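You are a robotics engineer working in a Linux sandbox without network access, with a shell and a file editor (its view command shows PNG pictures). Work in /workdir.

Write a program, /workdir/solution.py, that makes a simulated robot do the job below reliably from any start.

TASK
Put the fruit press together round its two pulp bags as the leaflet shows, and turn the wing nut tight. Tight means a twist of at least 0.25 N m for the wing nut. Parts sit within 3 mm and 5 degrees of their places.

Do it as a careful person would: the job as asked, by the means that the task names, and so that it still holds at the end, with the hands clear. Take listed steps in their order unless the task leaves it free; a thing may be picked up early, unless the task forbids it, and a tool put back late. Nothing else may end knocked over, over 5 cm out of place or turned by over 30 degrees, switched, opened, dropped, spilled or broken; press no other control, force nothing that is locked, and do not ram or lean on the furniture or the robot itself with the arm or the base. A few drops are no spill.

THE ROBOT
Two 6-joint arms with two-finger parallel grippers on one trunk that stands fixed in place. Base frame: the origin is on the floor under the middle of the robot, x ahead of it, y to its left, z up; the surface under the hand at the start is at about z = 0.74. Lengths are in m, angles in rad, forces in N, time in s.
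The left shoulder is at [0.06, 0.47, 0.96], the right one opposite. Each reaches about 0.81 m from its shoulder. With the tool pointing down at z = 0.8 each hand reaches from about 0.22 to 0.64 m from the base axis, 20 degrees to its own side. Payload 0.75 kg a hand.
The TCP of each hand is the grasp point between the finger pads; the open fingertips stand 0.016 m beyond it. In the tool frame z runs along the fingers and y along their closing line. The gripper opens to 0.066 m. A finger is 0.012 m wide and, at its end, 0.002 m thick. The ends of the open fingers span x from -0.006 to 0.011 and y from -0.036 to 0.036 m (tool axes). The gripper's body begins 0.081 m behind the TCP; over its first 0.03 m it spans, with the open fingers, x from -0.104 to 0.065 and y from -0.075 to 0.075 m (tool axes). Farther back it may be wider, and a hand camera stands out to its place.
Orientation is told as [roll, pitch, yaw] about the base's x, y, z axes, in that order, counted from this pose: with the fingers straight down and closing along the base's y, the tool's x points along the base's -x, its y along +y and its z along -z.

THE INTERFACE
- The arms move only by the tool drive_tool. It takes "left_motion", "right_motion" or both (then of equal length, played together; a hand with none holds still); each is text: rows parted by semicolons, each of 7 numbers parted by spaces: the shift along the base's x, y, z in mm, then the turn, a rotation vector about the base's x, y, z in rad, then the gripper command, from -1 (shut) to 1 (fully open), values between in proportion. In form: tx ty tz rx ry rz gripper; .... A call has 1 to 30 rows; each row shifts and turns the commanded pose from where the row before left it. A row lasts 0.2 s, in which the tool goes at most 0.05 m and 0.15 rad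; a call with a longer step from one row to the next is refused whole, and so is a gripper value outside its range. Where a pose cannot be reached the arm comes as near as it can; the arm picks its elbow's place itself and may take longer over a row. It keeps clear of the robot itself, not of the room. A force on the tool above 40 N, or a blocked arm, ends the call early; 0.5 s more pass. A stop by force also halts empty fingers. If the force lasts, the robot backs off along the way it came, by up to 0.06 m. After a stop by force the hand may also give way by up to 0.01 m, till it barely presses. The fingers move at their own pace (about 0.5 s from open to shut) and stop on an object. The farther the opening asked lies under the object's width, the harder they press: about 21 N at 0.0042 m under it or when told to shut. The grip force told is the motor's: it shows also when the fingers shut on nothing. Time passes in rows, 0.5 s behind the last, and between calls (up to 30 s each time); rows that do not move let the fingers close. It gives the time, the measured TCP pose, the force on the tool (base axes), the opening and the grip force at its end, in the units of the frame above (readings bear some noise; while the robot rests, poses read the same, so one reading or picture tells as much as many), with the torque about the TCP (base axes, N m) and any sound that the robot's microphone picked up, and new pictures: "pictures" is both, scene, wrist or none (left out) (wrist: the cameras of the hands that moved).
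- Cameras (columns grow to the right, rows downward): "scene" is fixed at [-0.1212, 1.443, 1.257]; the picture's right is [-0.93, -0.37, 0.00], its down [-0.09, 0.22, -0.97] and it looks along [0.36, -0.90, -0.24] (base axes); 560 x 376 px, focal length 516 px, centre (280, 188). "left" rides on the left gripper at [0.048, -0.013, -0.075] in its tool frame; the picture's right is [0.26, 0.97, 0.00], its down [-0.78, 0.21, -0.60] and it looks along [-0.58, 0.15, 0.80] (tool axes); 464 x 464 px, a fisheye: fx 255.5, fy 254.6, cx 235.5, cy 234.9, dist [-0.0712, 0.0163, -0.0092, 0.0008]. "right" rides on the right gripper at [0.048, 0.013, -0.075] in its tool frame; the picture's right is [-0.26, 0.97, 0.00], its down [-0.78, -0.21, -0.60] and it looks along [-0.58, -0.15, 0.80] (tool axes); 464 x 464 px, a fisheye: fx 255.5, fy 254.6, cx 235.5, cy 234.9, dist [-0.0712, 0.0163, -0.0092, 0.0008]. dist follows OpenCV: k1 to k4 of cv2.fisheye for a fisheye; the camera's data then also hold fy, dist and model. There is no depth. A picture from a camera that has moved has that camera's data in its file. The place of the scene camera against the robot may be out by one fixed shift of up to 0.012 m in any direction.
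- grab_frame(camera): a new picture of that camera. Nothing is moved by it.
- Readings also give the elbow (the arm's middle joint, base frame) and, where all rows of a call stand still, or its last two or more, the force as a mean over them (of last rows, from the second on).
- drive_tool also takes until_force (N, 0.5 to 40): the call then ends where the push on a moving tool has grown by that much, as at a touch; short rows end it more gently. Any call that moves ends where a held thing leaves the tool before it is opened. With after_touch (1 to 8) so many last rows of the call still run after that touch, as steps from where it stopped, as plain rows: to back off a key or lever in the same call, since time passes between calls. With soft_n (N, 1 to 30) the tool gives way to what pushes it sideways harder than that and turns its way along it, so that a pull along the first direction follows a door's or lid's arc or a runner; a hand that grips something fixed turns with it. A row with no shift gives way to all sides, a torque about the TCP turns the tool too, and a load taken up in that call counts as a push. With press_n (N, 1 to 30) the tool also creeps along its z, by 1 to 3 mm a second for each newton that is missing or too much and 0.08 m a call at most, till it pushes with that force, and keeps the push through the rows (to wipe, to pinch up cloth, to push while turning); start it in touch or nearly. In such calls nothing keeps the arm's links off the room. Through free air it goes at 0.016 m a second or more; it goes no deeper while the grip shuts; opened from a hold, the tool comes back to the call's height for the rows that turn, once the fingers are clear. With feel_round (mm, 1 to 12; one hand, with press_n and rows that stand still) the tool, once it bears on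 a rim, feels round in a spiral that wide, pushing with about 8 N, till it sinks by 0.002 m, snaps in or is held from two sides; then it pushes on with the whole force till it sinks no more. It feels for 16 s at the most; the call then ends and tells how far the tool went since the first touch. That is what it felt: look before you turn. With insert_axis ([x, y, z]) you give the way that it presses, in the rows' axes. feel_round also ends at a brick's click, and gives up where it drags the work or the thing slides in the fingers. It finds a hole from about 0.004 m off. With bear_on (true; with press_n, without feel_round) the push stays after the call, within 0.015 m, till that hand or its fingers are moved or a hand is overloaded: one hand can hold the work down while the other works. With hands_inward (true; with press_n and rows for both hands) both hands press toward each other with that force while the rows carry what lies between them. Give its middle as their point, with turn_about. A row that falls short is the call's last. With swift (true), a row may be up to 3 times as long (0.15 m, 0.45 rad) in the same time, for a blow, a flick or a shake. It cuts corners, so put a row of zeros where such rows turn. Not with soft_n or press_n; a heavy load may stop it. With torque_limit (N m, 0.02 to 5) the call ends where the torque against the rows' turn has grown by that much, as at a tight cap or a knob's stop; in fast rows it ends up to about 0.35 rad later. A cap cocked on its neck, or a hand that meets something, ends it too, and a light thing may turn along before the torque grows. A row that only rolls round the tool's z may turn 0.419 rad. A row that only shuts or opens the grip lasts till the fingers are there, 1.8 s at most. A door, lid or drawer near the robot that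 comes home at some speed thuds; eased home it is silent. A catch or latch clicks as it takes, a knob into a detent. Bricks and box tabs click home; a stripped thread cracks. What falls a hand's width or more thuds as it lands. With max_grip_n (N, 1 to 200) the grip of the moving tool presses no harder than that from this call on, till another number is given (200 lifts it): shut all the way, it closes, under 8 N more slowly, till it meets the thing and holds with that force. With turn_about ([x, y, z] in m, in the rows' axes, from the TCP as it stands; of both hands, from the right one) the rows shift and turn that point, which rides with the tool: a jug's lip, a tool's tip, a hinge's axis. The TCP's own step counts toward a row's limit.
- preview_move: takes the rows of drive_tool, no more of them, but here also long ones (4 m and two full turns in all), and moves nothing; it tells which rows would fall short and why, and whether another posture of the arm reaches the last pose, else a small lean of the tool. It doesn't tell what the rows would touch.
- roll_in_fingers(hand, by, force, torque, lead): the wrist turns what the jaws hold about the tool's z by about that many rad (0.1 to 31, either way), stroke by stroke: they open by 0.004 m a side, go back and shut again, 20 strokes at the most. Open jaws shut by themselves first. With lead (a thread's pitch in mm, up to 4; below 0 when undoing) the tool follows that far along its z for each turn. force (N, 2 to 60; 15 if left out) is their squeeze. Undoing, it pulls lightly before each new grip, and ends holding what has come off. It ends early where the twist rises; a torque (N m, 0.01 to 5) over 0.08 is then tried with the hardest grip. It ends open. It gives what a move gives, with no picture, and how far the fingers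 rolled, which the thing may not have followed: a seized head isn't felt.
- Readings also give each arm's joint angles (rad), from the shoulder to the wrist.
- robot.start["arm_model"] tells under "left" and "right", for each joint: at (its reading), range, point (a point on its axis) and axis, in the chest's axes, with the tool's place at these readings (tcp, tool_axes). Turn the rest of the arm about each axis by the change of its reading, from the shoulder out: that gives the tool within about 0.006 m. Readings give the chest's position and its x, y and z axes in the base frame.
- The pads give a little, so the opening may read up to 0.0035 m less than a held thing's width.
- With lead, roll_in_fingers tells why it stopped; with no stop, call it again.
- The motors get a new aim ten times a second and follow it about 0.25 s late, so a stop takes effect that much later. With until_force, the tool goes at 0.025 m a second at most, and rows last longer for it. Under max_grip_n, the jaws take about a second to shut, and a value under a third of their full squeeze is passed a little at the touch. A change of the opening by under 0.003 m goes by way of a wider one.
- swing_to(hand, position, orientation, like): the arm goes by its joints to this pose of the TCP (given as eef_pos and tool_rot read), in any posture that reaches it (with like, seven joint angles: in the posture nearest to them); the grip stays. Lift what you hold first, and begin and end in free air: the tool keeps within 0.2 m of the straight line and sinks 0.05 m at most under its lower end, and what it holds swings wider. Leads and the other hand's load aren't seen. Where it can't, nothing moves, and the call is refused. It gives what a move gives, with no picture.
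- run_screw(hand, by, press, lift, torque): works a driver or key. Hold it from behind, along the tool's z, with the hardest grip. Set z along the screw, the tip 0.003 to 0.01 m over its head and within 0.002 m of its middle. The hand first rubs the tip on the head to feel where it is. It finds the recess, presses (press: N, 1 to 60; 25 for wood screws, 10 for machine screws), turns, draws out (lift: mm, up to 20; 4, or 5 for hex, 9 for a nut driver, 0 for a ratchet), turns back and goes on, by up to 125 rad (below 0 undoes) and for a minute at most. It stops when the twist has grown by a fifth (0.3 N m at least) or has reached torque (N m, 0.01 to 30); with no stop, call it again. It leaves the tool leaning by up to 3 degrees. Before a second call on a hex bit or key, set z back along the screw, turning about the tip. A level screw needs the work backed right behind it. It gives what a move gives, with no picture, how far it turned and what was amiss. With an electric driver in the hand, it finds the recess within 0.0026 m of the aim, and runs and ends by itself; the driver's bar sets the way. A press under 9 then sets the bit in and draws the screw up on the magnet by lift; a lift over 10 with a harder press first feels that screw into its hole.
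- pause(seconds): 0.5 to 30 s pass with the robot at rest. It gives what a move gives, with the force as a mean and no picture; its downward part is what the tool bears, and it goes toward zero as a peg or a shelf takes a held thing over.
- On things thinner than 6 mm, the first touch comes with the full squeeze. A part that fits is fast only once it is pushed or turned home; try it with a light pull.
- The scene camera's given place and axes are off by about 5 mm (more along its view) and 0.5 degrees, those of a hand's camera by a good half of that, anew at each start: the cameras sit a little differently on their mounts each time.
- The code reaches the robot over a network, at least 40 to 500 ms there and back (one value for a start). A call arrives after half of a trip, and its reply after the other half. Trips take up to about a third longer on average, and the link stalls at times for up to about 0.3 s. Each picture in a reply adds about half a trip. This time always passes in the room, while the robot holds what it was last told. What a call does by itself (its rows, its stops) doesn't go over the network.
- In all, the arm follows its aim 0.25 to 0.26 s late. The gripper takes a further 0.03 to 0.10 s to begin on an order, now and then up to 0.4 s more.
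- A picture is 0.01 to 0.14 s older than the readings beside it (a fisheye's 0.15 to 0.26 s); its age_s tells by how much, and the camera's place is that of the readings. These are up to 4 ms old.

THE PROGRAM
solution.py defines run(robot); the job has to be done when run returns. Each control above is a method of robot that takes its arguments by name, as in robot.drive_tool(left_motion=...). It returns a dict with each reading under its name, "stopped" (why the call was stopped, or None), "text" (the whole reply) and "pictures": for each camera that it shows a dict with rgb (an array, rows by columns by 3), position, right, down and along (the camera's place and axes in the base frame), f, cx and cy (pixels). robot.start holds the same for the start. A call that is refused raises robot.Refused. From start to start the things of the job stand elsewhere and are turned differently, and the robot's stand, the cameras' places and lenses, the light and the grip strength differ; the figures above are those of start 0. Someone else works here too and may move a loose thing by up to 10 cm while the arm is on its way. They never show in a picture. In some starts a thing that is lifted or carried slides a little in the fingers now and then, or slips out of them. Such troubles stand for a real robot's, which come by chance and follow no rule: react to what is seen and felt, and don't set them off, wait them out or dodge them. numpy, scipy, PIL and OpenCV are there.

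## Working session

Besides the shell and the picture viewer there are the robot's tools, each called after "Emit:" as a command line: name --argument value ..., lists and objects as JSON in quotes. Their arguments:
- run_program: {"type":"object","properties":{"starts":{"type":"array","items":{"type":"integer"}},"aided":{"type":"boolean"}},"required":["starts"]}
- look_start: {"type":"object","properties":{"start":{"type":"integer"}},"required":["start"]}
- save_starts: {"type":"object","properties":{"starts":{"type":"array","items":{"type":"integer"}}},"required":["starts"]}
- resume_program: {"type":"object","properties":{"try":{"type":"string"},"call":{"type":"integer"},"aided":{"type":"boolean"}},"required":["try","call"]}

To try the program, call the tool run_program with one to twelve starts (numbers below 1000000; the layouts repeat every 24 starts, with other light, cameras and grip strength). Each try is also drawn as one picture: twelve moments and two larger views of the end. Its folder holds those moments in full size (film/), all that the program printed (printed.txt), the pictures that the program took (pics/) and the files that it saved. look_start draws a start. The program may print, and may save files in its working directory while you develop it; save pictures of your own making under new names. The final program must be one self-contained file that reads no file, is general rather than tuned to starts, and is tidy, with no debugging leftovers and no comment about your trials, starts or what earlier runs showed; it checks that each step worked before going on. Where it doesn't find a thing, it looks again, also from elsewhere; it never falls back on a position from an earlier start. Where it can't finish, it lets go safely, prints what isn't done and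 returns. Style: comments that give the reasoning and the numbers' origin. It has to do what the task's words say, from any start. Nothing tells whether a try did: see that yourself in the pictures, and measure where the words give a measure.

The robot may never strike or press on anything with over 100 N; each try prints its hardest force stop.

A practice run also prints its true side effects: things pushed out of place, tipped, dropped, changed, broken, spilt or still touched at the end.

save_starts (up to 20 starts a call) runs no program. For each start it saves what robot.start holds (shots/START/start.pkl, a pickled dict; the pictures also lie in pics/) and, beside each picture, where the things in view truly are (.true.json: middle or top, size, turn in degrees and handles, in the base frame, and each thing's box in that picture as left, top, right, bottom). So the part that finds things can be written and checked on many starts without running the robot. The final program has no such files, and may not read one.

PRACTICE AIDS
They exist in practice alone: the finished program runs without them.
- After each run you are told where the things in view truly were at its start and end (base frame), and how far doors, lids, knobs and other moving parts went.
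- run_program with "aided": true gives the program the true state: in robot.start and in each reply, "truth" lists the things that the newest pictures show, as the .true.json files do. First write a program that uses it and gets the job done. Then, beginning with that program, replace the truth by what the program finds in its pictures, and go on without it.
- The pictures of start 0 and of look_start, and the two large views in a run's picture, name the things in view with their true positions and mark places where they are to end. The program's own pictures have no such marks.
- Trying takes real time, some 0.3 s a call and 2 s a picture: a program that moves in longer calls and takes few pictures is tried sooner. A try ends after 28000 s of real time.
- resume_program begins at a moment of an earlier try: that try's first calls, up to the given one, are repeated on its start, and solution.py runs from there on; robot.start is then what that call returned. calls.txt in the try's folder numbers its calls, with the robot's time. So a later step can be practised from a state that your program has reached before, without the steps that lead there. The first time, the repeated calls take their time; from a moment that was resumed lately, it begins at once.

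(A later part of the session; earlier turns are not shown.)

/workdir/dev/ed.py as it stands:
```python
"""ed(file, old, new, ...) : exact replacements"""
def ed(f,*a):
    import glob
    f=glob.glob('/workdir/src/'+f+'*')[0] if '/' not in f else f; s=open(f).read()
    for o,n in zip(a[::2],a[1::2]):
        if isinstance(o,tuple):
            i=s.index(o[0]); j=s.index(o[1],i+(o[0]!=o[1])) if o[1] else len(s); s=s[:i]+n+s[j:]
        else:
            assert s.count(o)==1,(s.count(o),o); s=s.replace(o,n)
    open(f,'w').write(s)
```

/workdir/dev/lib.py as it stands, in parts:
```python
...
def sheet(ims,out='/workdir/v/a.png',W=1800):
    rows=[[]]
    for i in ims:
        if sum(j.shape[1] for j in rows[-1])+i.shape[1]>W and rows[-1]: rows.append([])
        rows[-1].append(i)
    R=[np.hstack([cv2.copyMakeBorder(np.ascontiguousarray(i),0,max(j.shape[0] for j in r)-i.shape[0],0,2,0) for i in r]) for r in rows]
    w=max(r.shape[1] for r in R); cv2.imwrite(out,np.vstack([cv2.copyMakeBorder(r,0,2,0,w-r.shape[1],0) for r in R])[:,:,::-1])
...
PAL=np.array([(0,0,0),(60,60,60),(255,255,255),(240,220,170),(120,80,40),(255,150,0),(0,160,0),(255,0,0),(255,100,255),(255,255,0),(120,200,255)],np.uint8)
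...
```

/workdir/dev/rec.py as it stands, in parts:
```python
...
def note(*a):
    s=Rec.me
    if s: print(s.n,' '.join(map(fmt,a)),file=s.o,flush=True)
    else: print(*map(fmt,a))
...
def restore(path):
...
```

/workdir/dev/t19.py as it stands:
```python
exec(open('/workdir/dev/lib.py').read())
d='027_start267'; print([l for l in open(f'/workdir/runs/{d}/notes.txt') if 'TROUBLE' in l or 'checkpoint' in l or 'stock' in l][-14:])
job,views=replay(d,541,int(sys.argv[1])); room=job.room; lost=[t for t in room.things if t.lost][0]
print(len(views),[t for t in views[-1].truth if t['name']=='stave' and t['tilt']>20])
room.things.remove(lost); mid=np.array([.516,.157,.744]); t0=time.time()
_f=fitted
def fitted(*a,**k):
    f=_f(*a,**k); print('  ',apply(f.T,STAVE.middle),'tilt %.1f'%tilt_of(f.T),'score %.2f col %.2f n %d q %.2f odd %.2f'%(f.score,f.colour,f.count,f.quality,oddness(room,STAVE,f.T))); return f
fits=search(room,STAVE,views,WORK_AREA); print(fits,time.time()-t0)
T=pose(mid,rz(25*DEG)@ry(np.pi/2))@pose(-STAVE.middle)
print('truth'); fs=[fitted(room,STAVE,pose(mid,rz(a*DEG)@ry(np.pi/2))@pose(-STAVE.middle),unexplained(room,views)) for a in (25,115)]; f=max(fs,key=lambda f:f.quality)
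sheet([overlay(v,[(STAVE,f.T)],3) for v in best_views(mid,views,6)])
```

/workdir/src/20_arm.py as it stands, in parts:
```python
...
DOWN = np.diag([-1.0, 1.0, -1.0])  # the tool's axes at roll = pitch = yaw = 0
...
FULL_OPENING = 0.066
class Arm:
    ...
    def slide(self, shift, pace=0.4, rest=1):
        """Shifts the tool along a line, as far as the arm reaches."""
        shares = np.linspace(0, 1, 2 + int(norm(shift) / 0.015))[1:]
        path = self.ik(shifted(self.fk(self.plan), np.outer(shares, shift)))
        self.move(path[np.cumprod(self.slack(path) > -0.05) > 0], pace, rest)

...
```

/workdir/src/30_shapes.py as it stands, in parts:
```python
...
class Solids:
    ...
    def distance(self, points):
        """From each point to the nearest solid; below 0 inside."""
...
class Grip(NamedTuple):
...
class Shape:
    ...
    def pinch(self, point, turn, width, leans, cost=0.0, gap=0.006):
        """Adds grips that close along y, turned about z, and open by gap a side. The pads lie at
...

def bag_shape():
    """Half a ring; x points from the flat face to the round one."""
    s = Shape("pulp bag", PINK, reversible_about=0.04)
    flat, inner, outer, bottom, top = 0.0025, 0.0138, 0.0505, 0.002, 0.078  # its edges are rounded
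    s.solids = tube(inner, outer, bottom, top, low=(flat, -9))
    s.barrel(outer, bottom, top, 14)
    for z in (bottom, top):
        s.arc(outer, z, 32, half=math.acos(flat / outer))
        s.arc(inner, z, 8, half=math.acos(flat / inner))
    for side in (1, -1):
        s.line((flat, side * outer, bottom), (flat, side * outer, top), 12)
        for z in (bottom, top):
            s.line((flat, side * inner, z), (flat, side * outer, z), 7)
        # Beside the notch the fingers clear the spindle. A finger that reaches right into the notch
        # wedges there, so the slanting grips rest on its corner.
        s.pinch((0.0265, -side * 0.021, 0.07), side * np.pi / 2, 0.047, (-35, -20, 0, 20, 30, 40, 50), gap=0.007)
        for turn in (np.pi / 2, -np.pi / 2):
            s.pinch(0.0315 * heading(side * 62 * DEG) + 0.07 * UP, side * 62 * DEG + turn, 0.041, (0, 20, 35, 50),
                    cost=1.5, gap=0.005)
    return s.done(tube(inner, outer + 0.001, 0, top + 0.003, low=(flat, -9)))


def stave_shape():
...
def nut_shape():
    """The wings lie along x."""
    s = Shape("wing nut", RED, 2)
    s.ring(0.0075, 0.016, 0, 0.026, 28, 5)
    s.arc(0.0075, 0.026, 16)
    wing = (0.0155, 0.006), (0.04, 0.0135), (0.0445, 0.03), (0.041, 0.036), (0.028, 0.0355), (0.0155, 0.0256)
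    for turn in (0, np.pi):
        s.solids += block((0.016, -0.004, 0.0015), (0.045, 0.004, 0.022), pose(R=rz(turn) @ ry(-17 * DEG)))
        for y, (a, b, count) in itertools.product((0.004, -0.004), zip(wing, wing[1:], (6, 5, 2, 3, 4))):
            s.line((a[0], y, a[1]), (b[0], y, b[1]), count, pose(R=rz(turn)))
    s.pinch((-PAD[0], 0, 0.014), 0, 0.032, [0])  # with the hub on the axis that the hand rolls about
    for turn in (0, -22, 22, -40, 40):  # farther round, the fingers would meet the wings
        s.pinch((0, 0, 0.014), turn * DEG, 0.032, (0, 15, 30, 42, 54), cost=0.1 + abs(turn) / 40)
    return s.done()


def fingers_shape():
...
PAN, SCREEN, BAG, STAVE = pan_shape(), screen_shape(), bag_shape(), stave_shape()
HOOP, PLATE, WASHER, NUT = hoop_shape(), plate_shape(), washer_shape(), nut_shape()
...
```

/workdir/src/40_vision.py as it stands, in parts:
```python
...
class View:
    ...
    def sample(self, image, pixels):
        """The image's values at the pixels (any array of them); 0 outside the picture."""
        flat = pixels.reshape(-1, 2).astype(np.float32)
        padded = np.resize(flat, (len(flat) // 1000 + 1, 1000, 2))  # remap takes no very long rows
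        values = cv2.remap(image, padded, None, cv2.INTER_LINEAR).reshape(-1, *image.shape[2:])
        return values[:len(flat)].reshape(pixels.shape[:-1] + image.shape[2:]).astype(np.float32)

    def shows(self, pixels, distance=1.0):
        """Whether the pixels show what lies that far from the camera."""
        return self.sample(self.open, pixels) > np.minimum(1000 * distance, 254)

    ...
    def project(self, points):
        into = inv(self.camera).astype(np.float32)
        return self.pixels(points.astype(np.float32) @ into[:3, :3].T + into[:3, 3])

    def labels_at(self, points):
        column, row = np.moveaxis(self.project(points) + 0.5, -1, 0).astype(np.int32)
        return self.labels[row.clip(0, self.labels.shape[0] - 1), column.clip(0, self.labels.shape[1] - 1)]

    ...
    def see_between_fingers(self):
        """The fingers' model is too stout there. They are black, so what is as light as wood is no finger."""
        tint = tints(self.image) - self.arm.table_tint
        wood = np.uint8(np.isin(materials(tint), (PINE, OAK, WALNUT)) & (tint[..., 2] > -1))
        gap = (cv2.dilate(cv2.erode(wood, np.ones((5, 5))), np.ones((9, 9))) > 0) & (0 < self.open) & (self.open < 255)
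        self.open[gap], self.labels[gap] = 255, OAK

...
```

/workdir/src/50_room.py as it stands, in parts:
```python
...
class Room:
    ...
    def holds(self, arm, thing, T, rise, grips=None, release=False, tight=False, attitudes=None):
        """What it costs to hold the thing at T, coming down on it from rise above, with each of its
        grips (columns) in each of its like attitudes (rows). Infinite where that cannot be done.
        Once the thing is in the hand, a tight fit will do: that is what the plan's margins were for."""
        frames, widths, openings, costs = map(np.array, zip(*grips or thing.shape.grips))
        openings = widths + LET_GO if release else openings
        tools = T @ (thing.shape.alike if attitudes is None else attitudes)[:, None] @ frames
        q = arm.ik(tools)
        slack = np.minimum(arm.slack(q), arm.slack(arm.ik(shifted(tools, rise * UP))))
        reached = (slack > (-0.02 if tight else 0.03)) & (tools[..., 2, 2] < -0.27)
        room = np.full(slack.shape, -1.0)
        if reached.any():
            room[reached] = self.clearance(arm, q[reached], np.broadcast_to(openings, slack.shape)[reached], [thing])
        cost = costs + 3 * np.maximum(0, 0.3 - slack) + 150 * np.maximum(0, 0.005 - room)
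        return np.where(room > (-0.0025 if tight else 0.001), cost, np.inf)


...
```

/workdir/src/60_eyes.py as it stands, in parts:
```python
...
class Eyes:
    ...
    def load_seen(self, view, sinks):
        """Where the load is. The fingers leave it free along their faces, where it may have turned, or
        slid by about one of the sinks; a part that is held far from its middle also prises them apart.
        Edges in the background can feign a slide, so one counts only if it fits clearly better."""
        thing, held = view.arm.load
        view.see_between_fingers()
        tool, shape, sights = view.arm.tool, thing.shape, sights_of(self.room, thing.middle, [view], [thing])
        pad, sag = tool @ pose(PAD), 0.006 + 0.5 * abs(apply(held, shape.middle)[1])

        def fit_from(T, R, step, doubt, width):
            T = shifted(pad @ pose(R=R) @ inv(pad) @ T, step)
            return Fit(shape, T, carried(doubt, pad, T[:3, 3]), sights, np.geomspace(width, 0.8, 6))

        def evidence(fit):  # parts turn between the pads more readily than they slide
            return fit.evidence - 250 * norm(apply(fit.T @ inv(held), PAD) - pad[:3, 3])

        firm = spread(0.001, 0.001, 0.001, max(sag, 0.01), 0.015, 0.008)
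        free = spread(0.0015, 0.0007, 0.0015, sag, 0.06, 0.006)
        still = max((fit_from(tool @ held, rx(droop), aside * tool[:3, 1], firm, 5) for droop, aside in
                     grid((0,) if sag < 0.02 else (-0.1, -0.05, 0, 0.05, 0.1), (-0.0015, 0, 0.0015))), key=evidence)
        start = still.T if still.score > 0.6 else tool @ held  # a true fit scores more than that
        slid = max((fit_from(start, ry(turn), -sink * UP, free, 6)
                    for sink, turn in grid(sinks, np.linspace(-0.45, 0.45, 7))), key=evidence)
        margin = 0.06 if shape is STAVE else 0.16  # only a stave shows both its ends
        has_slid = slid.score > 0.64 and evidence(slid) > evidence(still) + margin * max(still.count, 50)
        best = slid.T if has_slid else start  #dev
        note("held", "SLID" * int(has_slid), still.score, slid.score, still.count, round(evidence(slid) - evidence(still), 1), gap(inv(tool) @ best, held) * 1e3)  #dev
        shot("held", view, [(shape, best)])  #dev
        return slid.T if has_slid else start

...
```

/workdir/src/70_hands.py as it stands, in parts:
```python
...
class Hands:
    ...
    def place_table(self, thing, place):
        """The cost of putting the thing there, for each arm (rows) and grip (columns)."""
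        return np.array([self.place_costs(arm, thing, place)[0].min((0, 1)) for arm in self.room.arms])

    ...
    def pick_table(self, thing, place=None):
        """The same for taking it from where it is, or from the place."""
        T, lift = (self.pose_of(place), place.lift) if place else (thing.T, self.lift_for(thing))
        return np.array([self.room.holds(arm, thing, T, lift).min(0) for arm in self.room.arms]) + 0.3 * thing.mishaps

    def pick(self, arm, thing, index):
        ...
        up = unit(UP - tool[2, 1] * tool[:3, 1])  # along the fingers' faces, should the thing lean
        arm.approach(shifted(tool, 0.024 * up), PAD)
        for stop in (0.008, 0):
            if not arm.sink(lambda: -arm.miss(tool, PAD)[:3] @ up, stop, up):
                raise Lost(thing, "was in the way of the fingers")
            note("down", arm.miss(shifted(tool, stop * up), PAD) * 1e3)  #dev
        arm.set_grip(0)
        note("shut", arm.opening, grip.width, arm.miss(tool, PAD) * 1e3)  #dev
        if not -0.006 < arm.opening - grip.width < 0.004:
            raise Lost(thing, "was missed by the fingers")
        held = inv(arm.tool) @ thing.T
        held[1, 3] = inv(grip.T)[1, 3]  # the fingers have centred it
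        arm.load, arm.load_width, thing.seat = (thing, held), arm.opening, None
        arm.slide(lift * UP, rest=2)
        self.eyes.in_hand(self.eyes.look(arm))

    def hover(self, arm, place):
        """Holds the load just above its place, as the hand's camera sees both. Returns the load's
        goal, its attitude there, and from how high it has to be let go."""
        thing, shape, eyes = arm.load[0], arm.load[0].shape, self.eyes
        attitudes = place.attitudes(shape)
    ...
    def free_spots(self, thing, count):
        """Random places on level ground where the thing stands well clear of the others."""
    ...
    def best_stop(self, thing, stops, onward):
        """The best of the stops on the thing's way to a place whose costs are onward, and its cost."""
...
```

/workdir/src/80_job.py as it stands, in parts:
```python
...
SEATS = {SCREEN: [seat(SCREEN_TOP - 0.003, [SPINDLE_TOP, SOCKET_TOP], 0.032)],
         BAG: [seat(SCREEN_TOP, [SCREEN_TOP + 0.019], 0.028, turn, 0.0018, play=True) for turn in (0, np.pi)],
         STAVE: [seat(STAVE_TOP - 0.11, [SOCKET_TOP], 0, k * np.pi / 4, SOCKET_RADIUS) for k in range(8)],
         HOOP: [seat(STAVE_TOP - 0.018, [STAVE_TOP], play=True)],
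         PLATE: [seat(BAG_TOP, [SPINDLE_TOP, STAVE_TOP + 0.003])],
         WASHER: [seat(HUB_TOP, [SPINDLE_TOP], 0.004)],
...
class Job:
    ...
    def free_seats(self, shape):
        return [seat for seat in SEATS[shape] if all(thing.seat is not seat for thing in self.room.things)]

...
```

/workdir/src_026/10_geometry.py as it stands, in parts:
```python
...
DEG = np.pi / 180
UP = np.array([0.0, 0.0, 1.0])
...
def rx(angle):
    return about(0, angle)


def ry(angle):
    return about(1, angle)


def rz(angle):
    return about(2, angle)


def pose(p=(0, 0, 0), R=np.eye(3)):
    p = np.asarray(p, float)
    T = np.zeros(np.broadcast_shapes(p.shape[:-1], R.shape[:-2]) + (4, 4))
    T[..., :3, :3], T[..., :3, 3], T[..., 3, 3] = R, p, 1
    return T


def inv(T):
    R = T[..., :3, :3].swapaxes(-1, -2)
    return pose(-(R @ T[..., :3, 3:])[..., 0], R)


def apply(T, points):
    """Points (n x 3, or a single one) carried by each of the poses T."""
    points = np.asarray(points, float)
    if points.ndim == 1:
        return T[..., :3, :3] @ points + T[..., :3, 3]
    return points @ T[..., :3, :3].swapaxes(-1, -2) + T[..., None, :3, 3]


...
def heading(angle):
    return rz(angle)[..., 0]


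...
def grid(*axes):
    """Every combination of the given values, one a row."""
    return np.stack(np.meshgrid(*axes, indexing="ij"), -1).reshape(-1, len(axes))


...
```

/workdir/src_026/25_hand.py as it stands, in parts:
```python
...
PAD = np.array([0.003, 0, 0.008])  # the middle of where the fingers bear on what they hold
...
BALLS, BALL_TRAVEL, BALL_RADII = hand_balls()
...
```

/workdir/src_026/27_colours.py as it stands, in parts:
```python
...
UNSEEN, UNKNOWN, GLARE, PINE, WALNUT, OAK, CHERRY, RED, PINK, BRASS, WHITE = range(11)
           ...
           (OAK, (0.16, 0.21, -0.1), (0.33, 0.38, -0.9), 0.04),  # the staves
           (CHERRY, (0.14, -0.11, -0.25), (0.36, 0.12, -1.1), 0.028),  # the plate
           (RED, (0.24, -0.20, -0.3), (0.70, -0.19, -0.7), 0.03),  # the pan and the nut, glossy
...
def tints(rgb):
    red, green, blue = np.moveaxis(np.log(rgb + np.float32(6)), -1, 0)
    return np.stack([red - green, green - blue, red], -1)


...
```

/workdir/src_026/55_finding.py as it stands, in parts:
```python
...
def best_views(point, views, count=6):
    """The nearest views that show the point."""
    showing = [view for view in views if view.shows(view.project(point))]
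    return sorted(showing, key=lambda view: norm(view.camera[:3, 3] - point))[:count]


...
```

View /workdir/v/a.png

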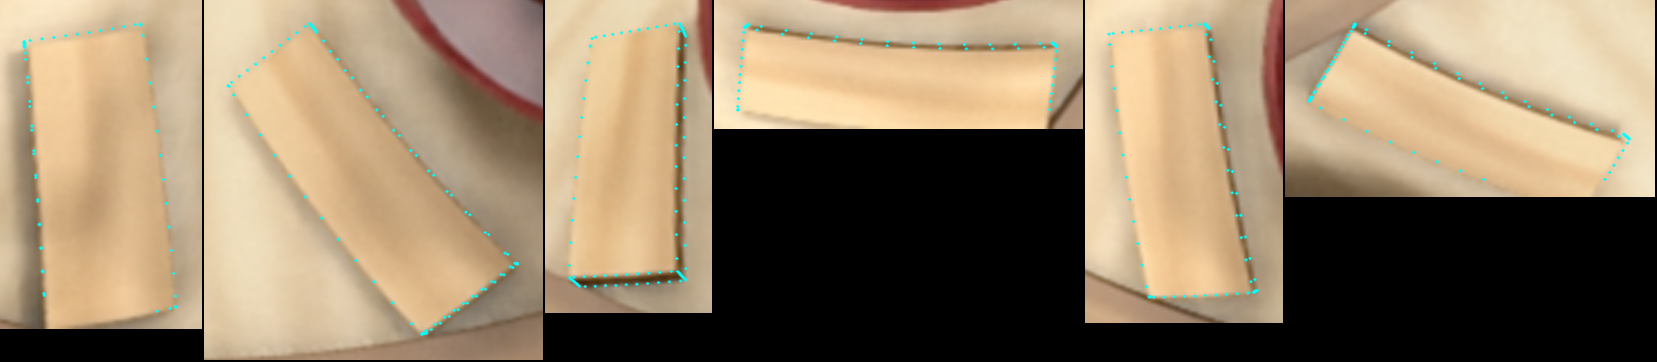

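```bash
cd /workdir; cat >> dev/t19.py <<'E'
P=apply(f.T,grid([-.0044,.0044],np.linspace(-.014,.014,5),np.linspace(.01,.1,10))); P=P[P[:,2]>P[:,2].mean()]
ims=[]
for v in best_views(mid,views,8):
    px=v.project(P); ok=v.shows(px); t=tints(v.sample(v.image,px[ok]))-v.arm.table_tint
    ring=v.project(mid+.075*heading(np.arange(24)*np.pi/12)); tr=tints(v.sample(v.image,ring[v.shows(ring)]))-v.arm.table_tint
    print(v.arm.side,ok.sum(),np.percentile(t,[10,50,90],axis=0).T.round(2).tolist(),np.bincount(v.labels_at(P[ok]),minlength=11),v.sample(v.image,px[ok]).mean(0).round(),np.median(tr,0).round(2))
    ims+=[v.image,PAL[v.labels]]
sheet(ims[:8],W=1900)
E
python dev/t19.py 601 | tail -8
```

```text
left 50 [[0.09, 0.11, 0.13], [0.09, 0.11, 0.14], [-0.12, -0.02, 0.11]] [ 0  0  0  2 21 27  0  0  0  0  0] [208. 160. 107.] [ 0.01 -0.02 -0.02]
left 50 [[0.07, 0.11, 0.12], [0.08, 0.11, 0.13], [-0.18, -0.05, 0.07]] [ 0  0  0  6 27 17  0  0  0  0  0] [200. 155. 104.] [ 0.04 -0.03 -0.28]
left 50 [[0.05, 0.11, 0.14], [0.09, 0.14, 0.17], [-0.05, 0.02, 0.09]] [ 0  0  0  7  1 38  0  0  0  4  0] [214. 166. 109.] [ 0.07 -0.02 -0.28]
left 43 [[0.02, 0.09, 0.12], [0.06, 0.09, 0.14], [0.06, 0.11, 0.18]] [ 0  0  8  0 14 17  0  0  0  4  0] [237. 187. 127.] [ 0.02 -0.06 -0.28]
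left 50 [[0.07, 0.1, 0.13], [0.09, 0.11, 0.14], [-0.07, 0.04, 0.17]] [ 0  0  5  0 15 28  0  0  0  2  0] [222. 171. 114.] [ 0.03 -0.03 -0.23]
left 47 [[0.01, 0.08, 0.1], [0.03, 0.07, 0.09], [0.02, 0.07, 0.12]] [ 0  0  0 23 24  0  0  0  0  0  0] [226. 182. 128.] [-0.01 -0.03 -0.03]
left 50 [[0.03, 0.1, 0.12], [0.08, 0.12, 0.15], [0.07, 0.12, 0.18]] [ 0  0  8  0  6 29  0  0  0  7  0] [238. 186. 124.] [ 0.04 -0.03 -0.24]
left 50 [[-0.03, 0.08, 0.1], [0.05, 0.08, 0.11], [0.14, 0.18, 0.19]] [ 0  0 25  0 18  4  0  0  0  3  0] [250. 202. 141.] [ 0.08 -0.02 -0.17]
```

View /workdir/v/a.png

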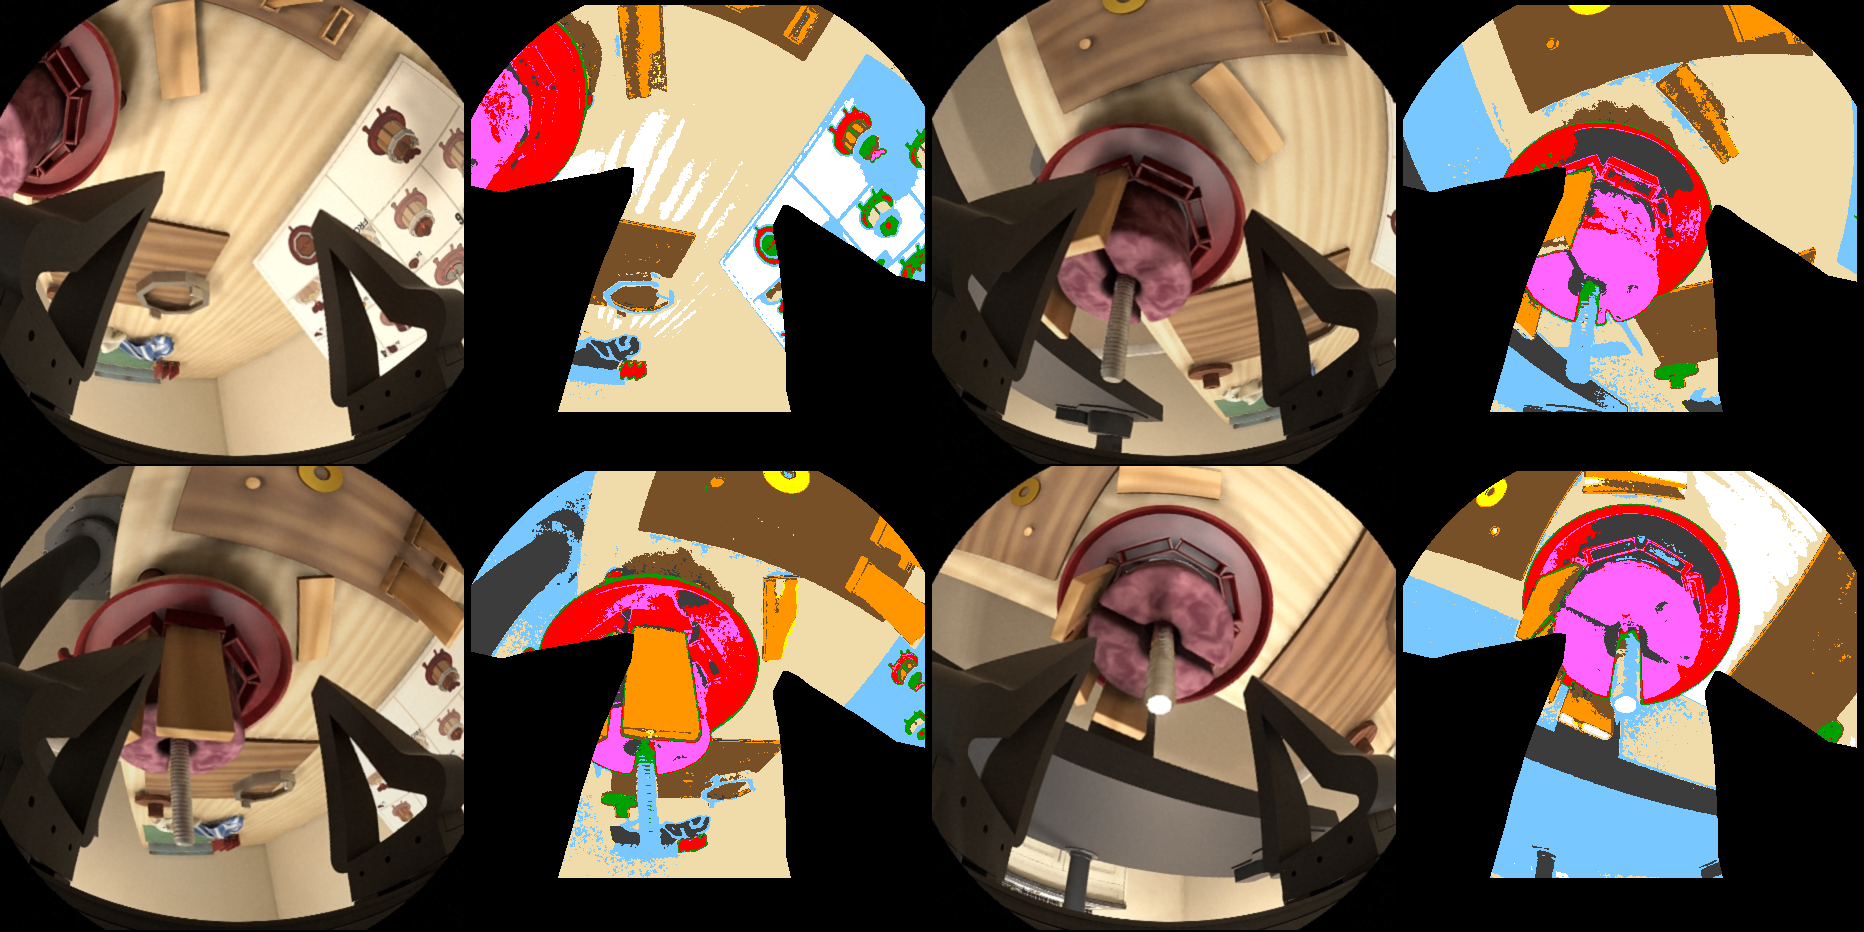

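```bash
cd /workdir; python - <<'E'
exec(open('/workdir/dev/ed.py').read())
ed('27','''           (CHERRY,''','''           (OAK, (0.08, 0.09, 0.18), (0.12, 0.14, 0.0), 0.022),  # the same, lit from straight above
           (CHERRY,''')
ed('60','''        view.see_between_fingers()
''','''        if thing.shape is STAVE:
            view.see_between_fingers()
''','has_slid = slid.score > 0.64 and','has_slid = slid.score > max(0.64, still.score) and')
E
python dev/t19.py 601 | tail -n +3 | head -16 | cut -c1-100; cat src/00_head.py; sed -n '/^class Solids/,/^class Shape/p' src/30_shapes.py
```

```text
   [0.4999 0.1529 0.7993] tilt 0.0 score 0.28 col 0.45 n 463 q 0.13 odd 0.04
   [ 0.4948 -0.1616  0.7604] tilt 1.5 score 0.17 col -0.05 n 437 q 0.00 odd 0.10
   [ 0.5079 -0.1969  0.7778] tilt 1.7 score 0.19 col 0.09 n 405 q 0.02 odd 0.09
   [0.5148 0.1632 0.7442] tilt 1.6 score 0.84 col 0.80 n 459 q 0.63 odd 0.10
[<__main__.Fit object at 0x7fcf774a6780>] 3.7465596199035645
truth
   [0.5151 0.1557 0.7447] tilt 1.6 score 0.05 col -0.34 n 290 q 0.00 odd 0.10
   [0.5148 0.1632 0.7442] tilt 1.6 score 0.83 col 0.81 n 459 q 0.63 odd 0.10
left 50 [[0.09, 0.11, 0.13], [0.09, 0.11, 0.14], [-0.12, -0.02, 0.11]] [ 0  0  0  0  0 50  0  0  0  
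left 50 [[0.07, 0.11, 0.12], [0.08, 0.11, 0.13], [-0.18, -0.04, 0.07]] [ 0  0  0  0  0 50  0  0  0  
left 50 [[0.06, 0.11, 0.14], [0.09, 0.14, 0.17], [-0.05, 0.02, 0.08]] [ 0  0  0  0  0 50  0  0  0  0
left 43 [[0.02, 0.09, 0.12], [0.06, 0.1, 0.14], [0.06, 0.11, 0.18]] [ 0  0  9  0  0 34  0  0  0  0  
left 50 [[0.07, 0.11, 0.13], [0.09, 0.11, 0.14], [-0.07, 0.04, 0.16]] [ 0  0  4  0  0 46  0  0  0  0
left 47 [[0.01, 0.08, 0.1], [0.03, 0.07, 0.09], [0.02, 0.07, 0.12]] [ 0  0  0 15  0 32  0  0  0  0  
left 50 [[0.03, 0.1, 0.13], [0.09, 0.12, 0.15], [0.07, 0.12, 0.18]] [ 0  0 10  0  0 40  0  0  0  0  
left 50 [[-0.03, 0.08, 0.11], [0.05, 0.08, 0.11], [0.14, 0.18, 0.19]] [ 0  0 27  0  0 23  0  0  0  0
"""Puts the fruit press together as its leaflet shows and turns the wing nut tight."""
import contextlib
import copy
import functools
import itertools
import math
from typing import NamedTuple

import cv2
import numpy as np
from numpy.linalg import norm
from scipy import ndimage
from scipy.linalg import block_diag
from scipy.optimize import linear_sum_assignment
from scipy.sparse.csgraph import dijkstra
from scipy.spatial.transform import Rotation


class Trouble(Exception):
    """A step did not work out; whoever catches this looks again and tries anew."""


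class NoWay(Trouble):
    """The arms cannot do what was planned; nothing has been moved for it."""


class Lost(Trouble):
    """A thing is not where it was thought to be; it will be looked for round its last pose."""

    def __init__(self, thing, how="is not where it was"):
        super().__init__("the %s %s" % (thing.shape.name, how))
        thing.lost, thing.seat = True, None


class Solids:
    """A union of solids, each the overlap of a box and a tube round that box's z axis."""

    def __init__(self, items=()):
        self.items = list(items)  # (pose, low corner, high corner, inner radius, outer radius)
        if self.items:
            frames, self.low, self.high, self.inner, self.outer = (np.array(v, float) for v in zip(*self.items))
            self.into = inv(frames)

    def __add__(self, other):
        return Solids(self.items + other.items)

    def at(self, T):
        return Solids((T @ frame, *rest) for frame, *rest in self.items)

    def distance(self, points):
        """From each point to the nearest solid; below 0 inside."""
        local = apply(self.into, points)
        radius = np.hypot(local[..., 0], local[..., 1])
        x, y, z = np.moveaxis(np.maximum(self.low[:, None] - local, local - self.high[:, None]), -1, 0)
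        bore = np.where(self.inner > 0, self.inner, -1)[:, None]
        flat = np.maximum(self.corner(x, y), np.maximum(radius - self.outer[:, None], bore - radius))
        return self.corner(flat, z).min(0)

    @staticmethod
    def corner(a, b):
        return np.where((a > 0) & (b > 0), np.hypot(a, b), np.maximum(a, b))

    def corners(self, margin):
        """For each solid, 24 points whose convex hull takes it in with the margin."""
        reach = np.minimum(self.outer + margin, 1)[:, None, None] * heading(np.arange(12) * np.pi / 6 + 0.2)
        points = np.concatenate([reach - UP, reach + UP], 1).clip(self.low[:, None] - margin, self.high[:, None] + margin)
        return apply(inv(self.into), points)

    def hide(self, eye, points, skin=0.0003):
        """Which points are hidden from the eye; those within skin of a surface lie on it."""
        if not self.items:
            return np.zeros(len(points), bool)
        start = apply(self.into, eye)[:, None]
        ray = apply(self.into, points) - start + 1e-12
        a, b = (self.low[:, None] + skin - start) / ray, (self.high[:, None] - skin - start) / ray
        enter, leave = np.minimum(a, b).max(-1).clip(0, None), np.maximum(a, b).min(-1).clip(None, 1)
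        start, ray = start[..., :2], ray[..., :2]
        nearest = np.clip(-(start * ray).sum(-1) / (ray * ray).sum(-1), enter, leave)
        near, first, last = (norm(start + t[..., None] * ray, axis=-1) for t in (nearest, enter, leave))
        return ((enter < leave) & (near < self.outer[:, None] - skin)
                & (np.maximum(first, last) > self.inner[:, None] + skin)).any(0)


def block(low, high, frame=np.eye(4)):
    return Solids([(frame, low, high, -1, 9)])


def tube(inner, outer, bottom, top, low=(-9, -9)):
    return Solids([(np.eye(4), (*low, bottom), (9, 9, top), inner or -1, outer)])


class Grip(NamedTuple):
    T: np.ndarray  # the tool's pose in the part's axes
    width: float
    opening: float
    cost: float


class Shape:
```

```bash
cd /workdir; cat dev/x3.py; python - <<'E'
exec(open('/workdir/dev/ed.py').read())
ed('30','''    opening: float
    cost: float
''','''    opening: float
    cost: float
    scoops: int = 0  # +-1 if the finger on that side of the tool's y goes under a bag, see scoop()
''',
'''def bag_shape():
''','''def scoop(side, slant, opening):
    """The tool's pose in a bag's axes, with one finger 12 mm deep in the end of the notch and the other
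    over the round face. That is the only hold on a bag that lies on its flat face."""
    R = ry(slant) @ DOWN @ rz(side * np.pi / 2)
    return pose((0.0108, 0, 0.079) - R @ (PAD[0], side * opening / 2, 0.004), R)


def bag_shape():
''',
'''                    cost=1.5, gap=0.005)
''','''                    cost=1.5, gap=0.005)
        # Any flatter, and the hand's rail would be on the table.
        s.grips.append(Grip(scoop(side, 30 * DEG, FULL_OPENING), 0.046, FULL_OPENING, 4.0, side))
''',
'''cost=0.1 + abs(turn) / 40)
''','''cost=0.1 + abs(turn) / 40)
    for side in (1, -1):  # on its side, it offers only the hub above the wings
        s.pinch((0, -side * 0.0155, 0.018), side * np.pi / 2, 0.03, [54], cost=4)
''')
ed('50','frames, widths, openings, costs = map','frames, widths, openings, costs, _ = map')
ed('70','''        if not -0.006 < arm.opening - grip.width < 0.004:
''','''        if not abs(arm.opening - grip.width + 0.001) < (0.014 if grip.scoops else 0.005):
''','''        arm.slide(lift * UP, rest=2)
        self.eyes.in_hand''','''        arm.slide(lift * UP, rest=2)
        if grip.scoops:  # the bag has turned between the fingers; their opening tells how far
            slants = np.radians(np.arange(31))
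            slant = np.interp(arm.opening, (0.038 + 0.012 * np.sin(slants)) / np.cos(slants), slants)
            arm.load = thing, inv(scoop(grip.scoops, slant, arm.opening))
            note("scooped", arm.opening, slant)  #dev
        self.eyes.in_hand''')
E
cat > dev/t20.py <<'E'
exec(open('/workdir/dev/lib.py').read())
for side in (1,-1):
    T=scoop(side,30*DEG,FULL_OPENING); b=apply(T,BALLS+FULL_OPENING*BALL_TRAVEL); d=BAG.solids.distance(b)-BALL_RADII
    print(T[:3].round(3),'self',d.min(),b[d.argmin()],'ground',(b[:,0]-BALL_RADII).min()-.0025,b[(b[:,0]-BALL_RADII).argmin()])
print(len(BAG.grips),[i for i,g in enumerate(BAG.grips) if g.scoops],len(NUT.grips),[(i,g.cost) for i,g in enumerate(NUT.grips) if g.cost>4])
job=restore('/workdir/runs/028_start287/state_626.pkl'); nut=[t for t in job.room.things if t.shape is NUT][0]; H=job.hands
print('nut',H.pick_table(nut).min(1),H.place_table(nut,SEATS[NUT][0])[:,-6:])
ok=[]
for k in range(12):
    nut.T=pose((.4,-.2+.03*k-.0,.756) if k<5 else (.35+.02*k,.33,.766),rz(k*1.1)@rx(np.pi/2)@rz(.16)); p=H.pick_table(nut); ok.append((p.min(),(p+H.place_table(nut,SEATS[NUT][0])).min()))
print(np.array(ok).T)
job=restore('/workdir/runs/027_start267/state_541.pkl'); H=job.hands; st=[t for t in job.room.things if t.lost][0]; st.lost=False
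st.T=pose((.5148,.1632,.7444),rz(115*DEG)@ry(np.pi/2))@pose(-STAVE.middle); p=H.pick_table(st); print('stave',p.min(1),p.argmin(1),[(p+H.place_table(st,s)).min() for s in job.free_seats(STAVE)])
print(H.best_stop(st,H.free_spots(st,120),H.place_table(st,job.free_seats(STAVE)[0]))[1])
E
python dev/t20.py
```

```text
def run(robot):
    job=dev_job(robot)
    try: job.run()
    except Exception as e:
        note(traceback.format_exc()); print('FAILED',Rec.me.n,repr(e))
[[-0.     0.866 -0.5   -0.016]
 [ 1.     0.     0.    -0.003]
 [ 0.    -0.5   -0.866  0.099]] self -0.003236699192431126 [ 0.0158 -0.0064  0.0785] ground -0.05739439295248195 [-0.0531 -0.0041  0.104 ]
[[-0.    -0.866 -0.5   -0.016]
 [-1.     0.     0.     0.003]
 [ 0.     0.5   -0.866  0.099]] self -0.003236699192431126 [0.0158 0.0064 0.0785] ground -0.05739439295248195 [-0.0531  0.0041  0.104 ]
76 [] 68 [(62, np.float64(4.502416845819969)), (63, np.float64(4.802416845819969)), (64, np.float64(5.102416845819969)), (65, np.float64(4.502416845819969)), (66, np.float64(4.802416845819969)), (67, np.float64(5.102416845819969))]
nut [inf inf] [[4.5024 4.8024 5.1024 4.5024 4.8024 5.1024]
 [4.5024 4.8024 5.1024 4.5024 4.8024 5.1024]]
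[[4.5737 4.5024    inf    inf 4.5024 4.5024    inf    inf 4.9142 4.5024    inf    inf]
 [9.0761 9.0048    inf    inf 9.0048 9.0048    inf    inf 9.4166 9.0048    inf    inf]]
stave [inf inf] [0 0] [np.float64(inf), np.float64(inf), np.float64(inf), np.float64(inf), np.float64(inf)]
inf
```

```bash
cd /workdir; ls; ls dev src; wc -l src/*; grep -n "def scoop" -A40 src/30_shapes.py
```

```text
dev
pics
runs
shots
solution.py
src
src_026
start0
state_135.pkl
state_87.pkl
state_89.pkl
v
dev:
__pycache__
acc.py
bag.pkl
base.py
build.py
cal1.py
cal2.pkl
cal2.py
cal3.py
cal4.py
cal5.py
cal74.pkl
calA.pkl
calB.pkl
crop.py
dry.py
e1.py
ed.py
fake.py
fg.py
fr.py
fr2.py
hoop.pkl
hyp0.pkl
hyp1.pkl
kin.py
lab.pkl
lab.py
lib.py
lv.py
m_pan.py
m_parts.py
map.py
mont.py
montage.py
n.sh
nut.pkl
oheld.pkl
pan.pkl
plate.pkl
pv.py
rec.py
screen.pkl
seat0.pkl
seat1.pkl
sheld.pkl
shots.py
slide.py
st.py
sv.py
t.py
t0.py
t10.py
t11.py
t12.py
t13.py
t14.py
t15.py
t16.py
t17.py
t18.py
t19.py
t2.py
t20.py
t3.py
t4.py
t5.py
t6.py
t7.py
t8.py
t9.py
tr.py
undefined.py
washer.pkl
x1.py
x2.py
x3.py
x4.py
x5.py

src:
00_head.py
10_geometry.py
20_arm.py
25_hand.py
27_colours.py
30_shapes.py
40_vision.py
50_room.py
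55_finding.py
60_eyes.py
70_hands.py
80_job.py
    34 src/00_head.py
   112 src/10_geometry.py
   218 src/20_arm.py
    47 src/25_hand.py
    37 src/27_colours.py
   318 src/30_shapes.py
   225 src/40_vision.py
   150 src/50_room.py
   214 src/55_finding.py
   322 src/60_eyes.py
   301 src/70_hands.py
   283 src/80_job.py
  2261 total
207:def scoop(side, slant, opening):
208-    """The tool's pose in a bag's axes, with one finger 12 mm deep in the end of the notch and the other
209-    over the round face. That is the only hold on a bag that lies on its flat face."""
210-    R = ry(slant) @ DOWN @ rz(side * np.pi / 2)
211-    return pose((0.0108, 0, 0.079) - R @ (PAD[0], side * opening / 2, 0.004), R)
212-
213-
214-def bag_shape():
215-    """Half a ring; x points from the flat face to the round one."""
216-    s = Shape("pulp bag", PINK, reversible_about=0.04)
217-    flat, inner, outer, bottom, top = 0.0025, 0.0138, 0.0505, 0.002, 0.078  # its edges are rounded
218-    s.solids = tube(inner, outer, bottom, top, low=(flat, -9))
219-    s.barrel(outer, bottom, top, 14)
220-    for z in (bottom, top):
221-        s.arc(outer, z, 32, half=math.acos(flat / outer))
222-        s.arc(inner, z, 8, half=math.acos(flat / inner))
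223-    for side in (1, -1):
224-        s.line((flat, side * outer, bottom), (flat, side * outer, top), 12)
225-        for z in (bottom, top):
226-            s.line((flat, side * inner, z), (flat, side * outer, z), 7)
227-        # Beside the notch the fingers clear the spindle. A finger that reaches right into the notch
228-        # wedges there, so the slanting grips rest on its corner.
229-        s.pinch((0.0265, -side * 0.021, 0.07), side * np.pi / 2, 0.047, (-35, -20, 0, 20, 30, 40, 50), gap=0.007)
230-        for turn in (np.pi / 2, -np.pi / 2):
231-            s.pinch(0.0315 * heading(side * 62 * DEG) + 0.07 * UP, side * 62 * DEG + turn, 0.041, (0, 20, 35, 50),
232-                    cost=1.5, gap=0.005)
233-        # Any flatter, and the hand's rail would be on the table.
234-        s.grips.append(Grip(scoop(side, 30 * DEG, FULL_OPENING), 0.046, FULL_OPENING, 4.0, side))
235-    return s.done(tube(inner, outer + 0.001, 0, top + 0.003, low=(flat, -9)))
236-
237-
238-def stave_shape():
239-    """x runs through its thickness."""
240-    s = Shape("stave", OAK, 2, reversible_about=0.055)
241-    s.box((-0.0044, -0.0198, 0), (0.0044, 0.0198, 0.11), (8, 10, 12))
242-    for lean in (0, 12, 24, 36, 48, 58):
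243-        s.pinch((0, -0.01 * math.sin(lean * DEG), 0.098), np.pi / 2, 0.009, [lean], gap=0.005)
244-    s.pinch((0, 0, 0.099), 0, 0.04, (0, 15, 30, 45, 58, 70), cost=0.6, gap=0.004)
245-    return s.done()
246-
247-
```

```bash
cd /workdir; cat dev/t20.py; cat dev/rec.py; cat dev/x3.py; cat dev/build.py
```

```text
exec(open('/workdir/dev/lib.py').read())
for side in (1,-1):
    T=scoop(side,30*DEG,FULL_OPENING); b=apply(T,BALLS+FULL_OPENING*BALL_TRAVEL); d=BAG.solids.distance(b)-BALL_RADII
    print(T[:3].round(3),'self',d.min(),b[d.argmin()],'ground',(b[:,0]-BALL_RADII).min()-.0025,b[(b[:,0]-BALL_RADII).argmin()])
print(len(BAG.grips),[i for i,g in enumerate(BAG.grips) if g.scoops],len(NUT.grips),[(i,g.cost) for i,g in enumerate(NUT.grips) if g.cost>4])
job=restore('/workdir/runs/028_start287/state_626.pkl'); nut=[t for t in job.room.things if t.shape is NUT][0]; H=job.hands
print('nut',H.pick_table(nut).min(1),H.place_table(nut,SEATS[NUT][0])[:,-6:])
ok=[]
for k in range(12):
    nut.T=pose((.4,-.2+.03*k-.0,.756) if k<5 else (.35+.02*k,.33,.766),rz(k*1.1)@rx(np.pi/2)@rz(.16)); p=H.pick_table(nut); ok.append((p.min(),(p+H.place_table(nut,SEATS[NUT][0])).min()))
print(np.array(ok).T)
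job=restore('/workdir/runs/027_start267/state_541.pkl'); H=job.hands; st=[t for t in job.room.things if t.lost][0]; st.lost=False
st.T=pose((.5148,.1632,.7444),rz(115*DEG)@ry(np.pi/2))@pose(-STAVE.middle); p=H.pick_table(st); print('stave',p.min(1),p.argmin(1),[(p+H.place_table(st,s)).min() for s in job.free_seats(STAVE)])
print(H.best_stop(st,H.free_spots(st,120),H.place_table(st,job.free_seats(STAVE)[0]))[1])
import resource, pickle, time, traceback, os, sys, glob
BORN=time.time()
class Rec:
    me=None; truth=None
    def __init__(s,robot):
        s.r=robot; s.start=robot.start; s.Refused=robot.Refused; s.f=open('log.pkl','wb'); s.n=0; s.t=0; pickle.dump(('start',{},robot.start),s.f); Rec.me=s; s.o=open('notes.txt','w')
    def __getattr__(s,name):
        def call(**kw):
            if time.time()-BORN>2700 or s.n>1900: raise SystemError('dev cap')
            r=getattr(s.r,name)(**kw); s.n+=1; s.t=r.get('t',s.t); s.truth=r.get('truth') or s.truth; pickle.dump((name,kw,r),s.f); s.f.flush(); return r
        return call
def fmt(x):
    if isinstance(x,(float,np.floating)): return '%.3g'%x if abs(x)<1 else '%.1f'%x
    if isinstance(x,np.ndarray): return '['+' '.join('%.1f'%v if np.abs(x).max()>1 else '%.3f'%v for v in x.ravel())+']'
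    if isinstance(x,(list,tuple)): return '('+' '.join(map(fmt,x))+')'
    return str(x)
def note(*a):
    s=Rec.me
    if s: print(s.n,' '.join(map(fmt,a)),file=s.o,flush=True)
    else: print(*map(fmt,a))
CENTRES={PAN:(.0155,0,.1),BAG:(.0275,0,.04),STAVE:(0,0,.055),HOOP:(0,0,.0205),SCREEN:(0,0,.011),PLATE:(0,0,.025),WASHER:(0,0,.003),NUT:(0,0,.018)}
def shot(tag,view,items):
    s=Rec.me
    for sh,T in items:
        c=apply(T,CENTRES[sh]); tt=[t for t in getattr(s,'truth',None) or [] if t['name'] in(sh.name,'press '+sh.name)] if isinstance(s,Rec) else []
        if tt:
            t=min(tt,key=lambda t:norm(t['centre']-c)); period=2*np.pi/len([a for a in sh.alike if a[2,2]>0])
            note('   true',tag,(t['centre']-c)*1e3,'yaw',round(wrap((t['yaw']+{PAN:-90,BAG:90,STAVE:90,HOOP:-90}.get(sh,0))*DEG-yaw_of(T),period)/DEG),'tilt',t['tilt'],round(tilt_of(T)/DEG,1))
    if isinstance(s,Rec):
        with open('shots.pkl','ab') as f: pickle.dump((s.n,tag,view.arm.side,view.camera,view.arm.mount,view.opening,[(sh.name,T) for sh,T in items]),f)
def log_press(eyes,views):
    s=Rec.me
    if isinstance(s,Rec):
        with open('press.pkl','ab') as f: pickle.dump((s.n,[(v.call,v.arm.side,inv(v.pan),v.arm.mount,v.opening,v.arm.table_tint) for v in views],[(t.shape.name,t.in_pan,t.seat.T) for t in eyes.room.things if t.seat]),f)
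    note('check',len(views))
def named():
    N={k:v for k,v in globals().items() if isinstance(v,Shape)}
    for sh,L in SEATS.items():
        for i,p in enumerate(L): N['seat %s %d'%(sh.name,i)]=p
    for c in(Arm,Room,Thing,Eyes,Hands,Job,Calibration,Solids,Place,View): N[c.__name__]=c
    N['robot']=Rec.me; return N
def checkpoint(job,what=''):
    ids={id(v):k for k,v in named().items() if v is not None}
    def flat(o):
        if id(o) in ids: return ('@',ids[id(o)])
        if type(o).__name__ in('Arm','Room','Thing','Eyes','Hands','Job','Calibration','Solids'):
            if id(o) not in seen: seen[id(o)]=None; seen[id(o)]=(type(o).__name__,{k:flat(v) for k,v in o.__dict__.items() if k not in('views',)})
            return ('#',id(o))
        if type(o) in(list,tuple): return (type(o).__name__,[flat(v) for v in o])
        if type(o) is dict: return ('dict',[(flat(k),flat(v)) for k,v in o.items() if k!='pictures'])
        return ('=',o)
    seen={}; top=flat(job); pickle.dump((top,seen),open('state_%d.pkl'%Rec.me.n,'wb')); note('checkpoint',what,'t',Rec.me.t,'cpu',time.process_time(),'MB',resource.getrusage(0).ru_maxrss//1000)
DEFAULTS=dict(Thing=dict(lost=False,reseats=0),Arm=dict(load_width=0),Job=dict(tight=False,strokes=0,pulls=0,pan_is_near=False,setbacks_in_a_row=0))
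def restore(path):
    top,seen=pickle.load(open(path,'rb')); N=named(); objs={i:object.__new__(N[c]) for i,(c,d) in seen.items()}
    def un(x):
        k,v=x
        return N[v] if k=='@' else objs[v] if k=='#' else v if k=='=' else {un(a):un(b) for a,b in v} if k=='dict' else {'list':list,'tuple':tuple}[k](map(un,v))
    for i,(c,d) in seen.items(): objs[i].__dict__.update(DEFAULTS.get(c,{}),**{k:un(v) for k,v in d.items()})
    for o in objs.values():
        if type(o) is Thing and getattr(o,'mishaps',np.zeros((0,0))).shape[1]!=len(o.shape.grips): o.mishaps=np.zeros((2,len(o.shape.grips)))
    return un(top)
def dev_job(robot):
    """a fresh job, or the saved one whose readings match a resumed start"""
    robot=Rec(robot)
    if robot.start.get('t',0)<1: return Job(robot)
    for f in sorted(glob.glob('/workdir/runs/*_%s/state_*.pkl'%os.getcwd().split('_')[-1]),key=os.path.getmtime)[::-1]:
        seen=pickle.load(open(f,'rb'))[1]
        rs=[dict((k[1],v[1]) for k,v in d['reply'][1]) for c,d in seen.values() if c=='Arm']; r=max(rs,key=lambda r:r['t'])
        same=all(np.abs(np.array([v[1] for v in r[k]])-robot.start[k]).max()<.002 for k in('left_eef_pos','right_eef_pos'))
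        if -1<robot.start['t']-r['t']<40 and same:
            robot.n=int(f.split('_')[-1][:-4]); note('resumed',f); job=restore(f); return job
    raise RuntimeError('no state for t=%s in %s'%(robot.start['t'],os.getcwd()))
def run(robot):
    job=dev_job(robot)
    try: job.run()
    except Exception as e:
        note(traceback.format_exc()); print('FAILED',Rec.me.n,repr(e))
"""build.py [extra.py ...]: concatenates src/*.py (and dev extras) into solution.py; with no extras the #dev lines are stripped"""
import sys,glob
s=''.join(open(f).read() for f in sorted(glob.glob('/workdir/src/*.py')))
if len(sys.argv)==1: s=''.join(l for l in s.splitlines(True) if not l.rstrip().endswith('#dev'))
for f in sys.argv[1:]: s+='\n'+open(f).read()
open('/workdir/solution.py','w').write(s.rstrip()+'\n'); compile(s,'solution.py','exec'); print(s.count('\n'),'lines')
```

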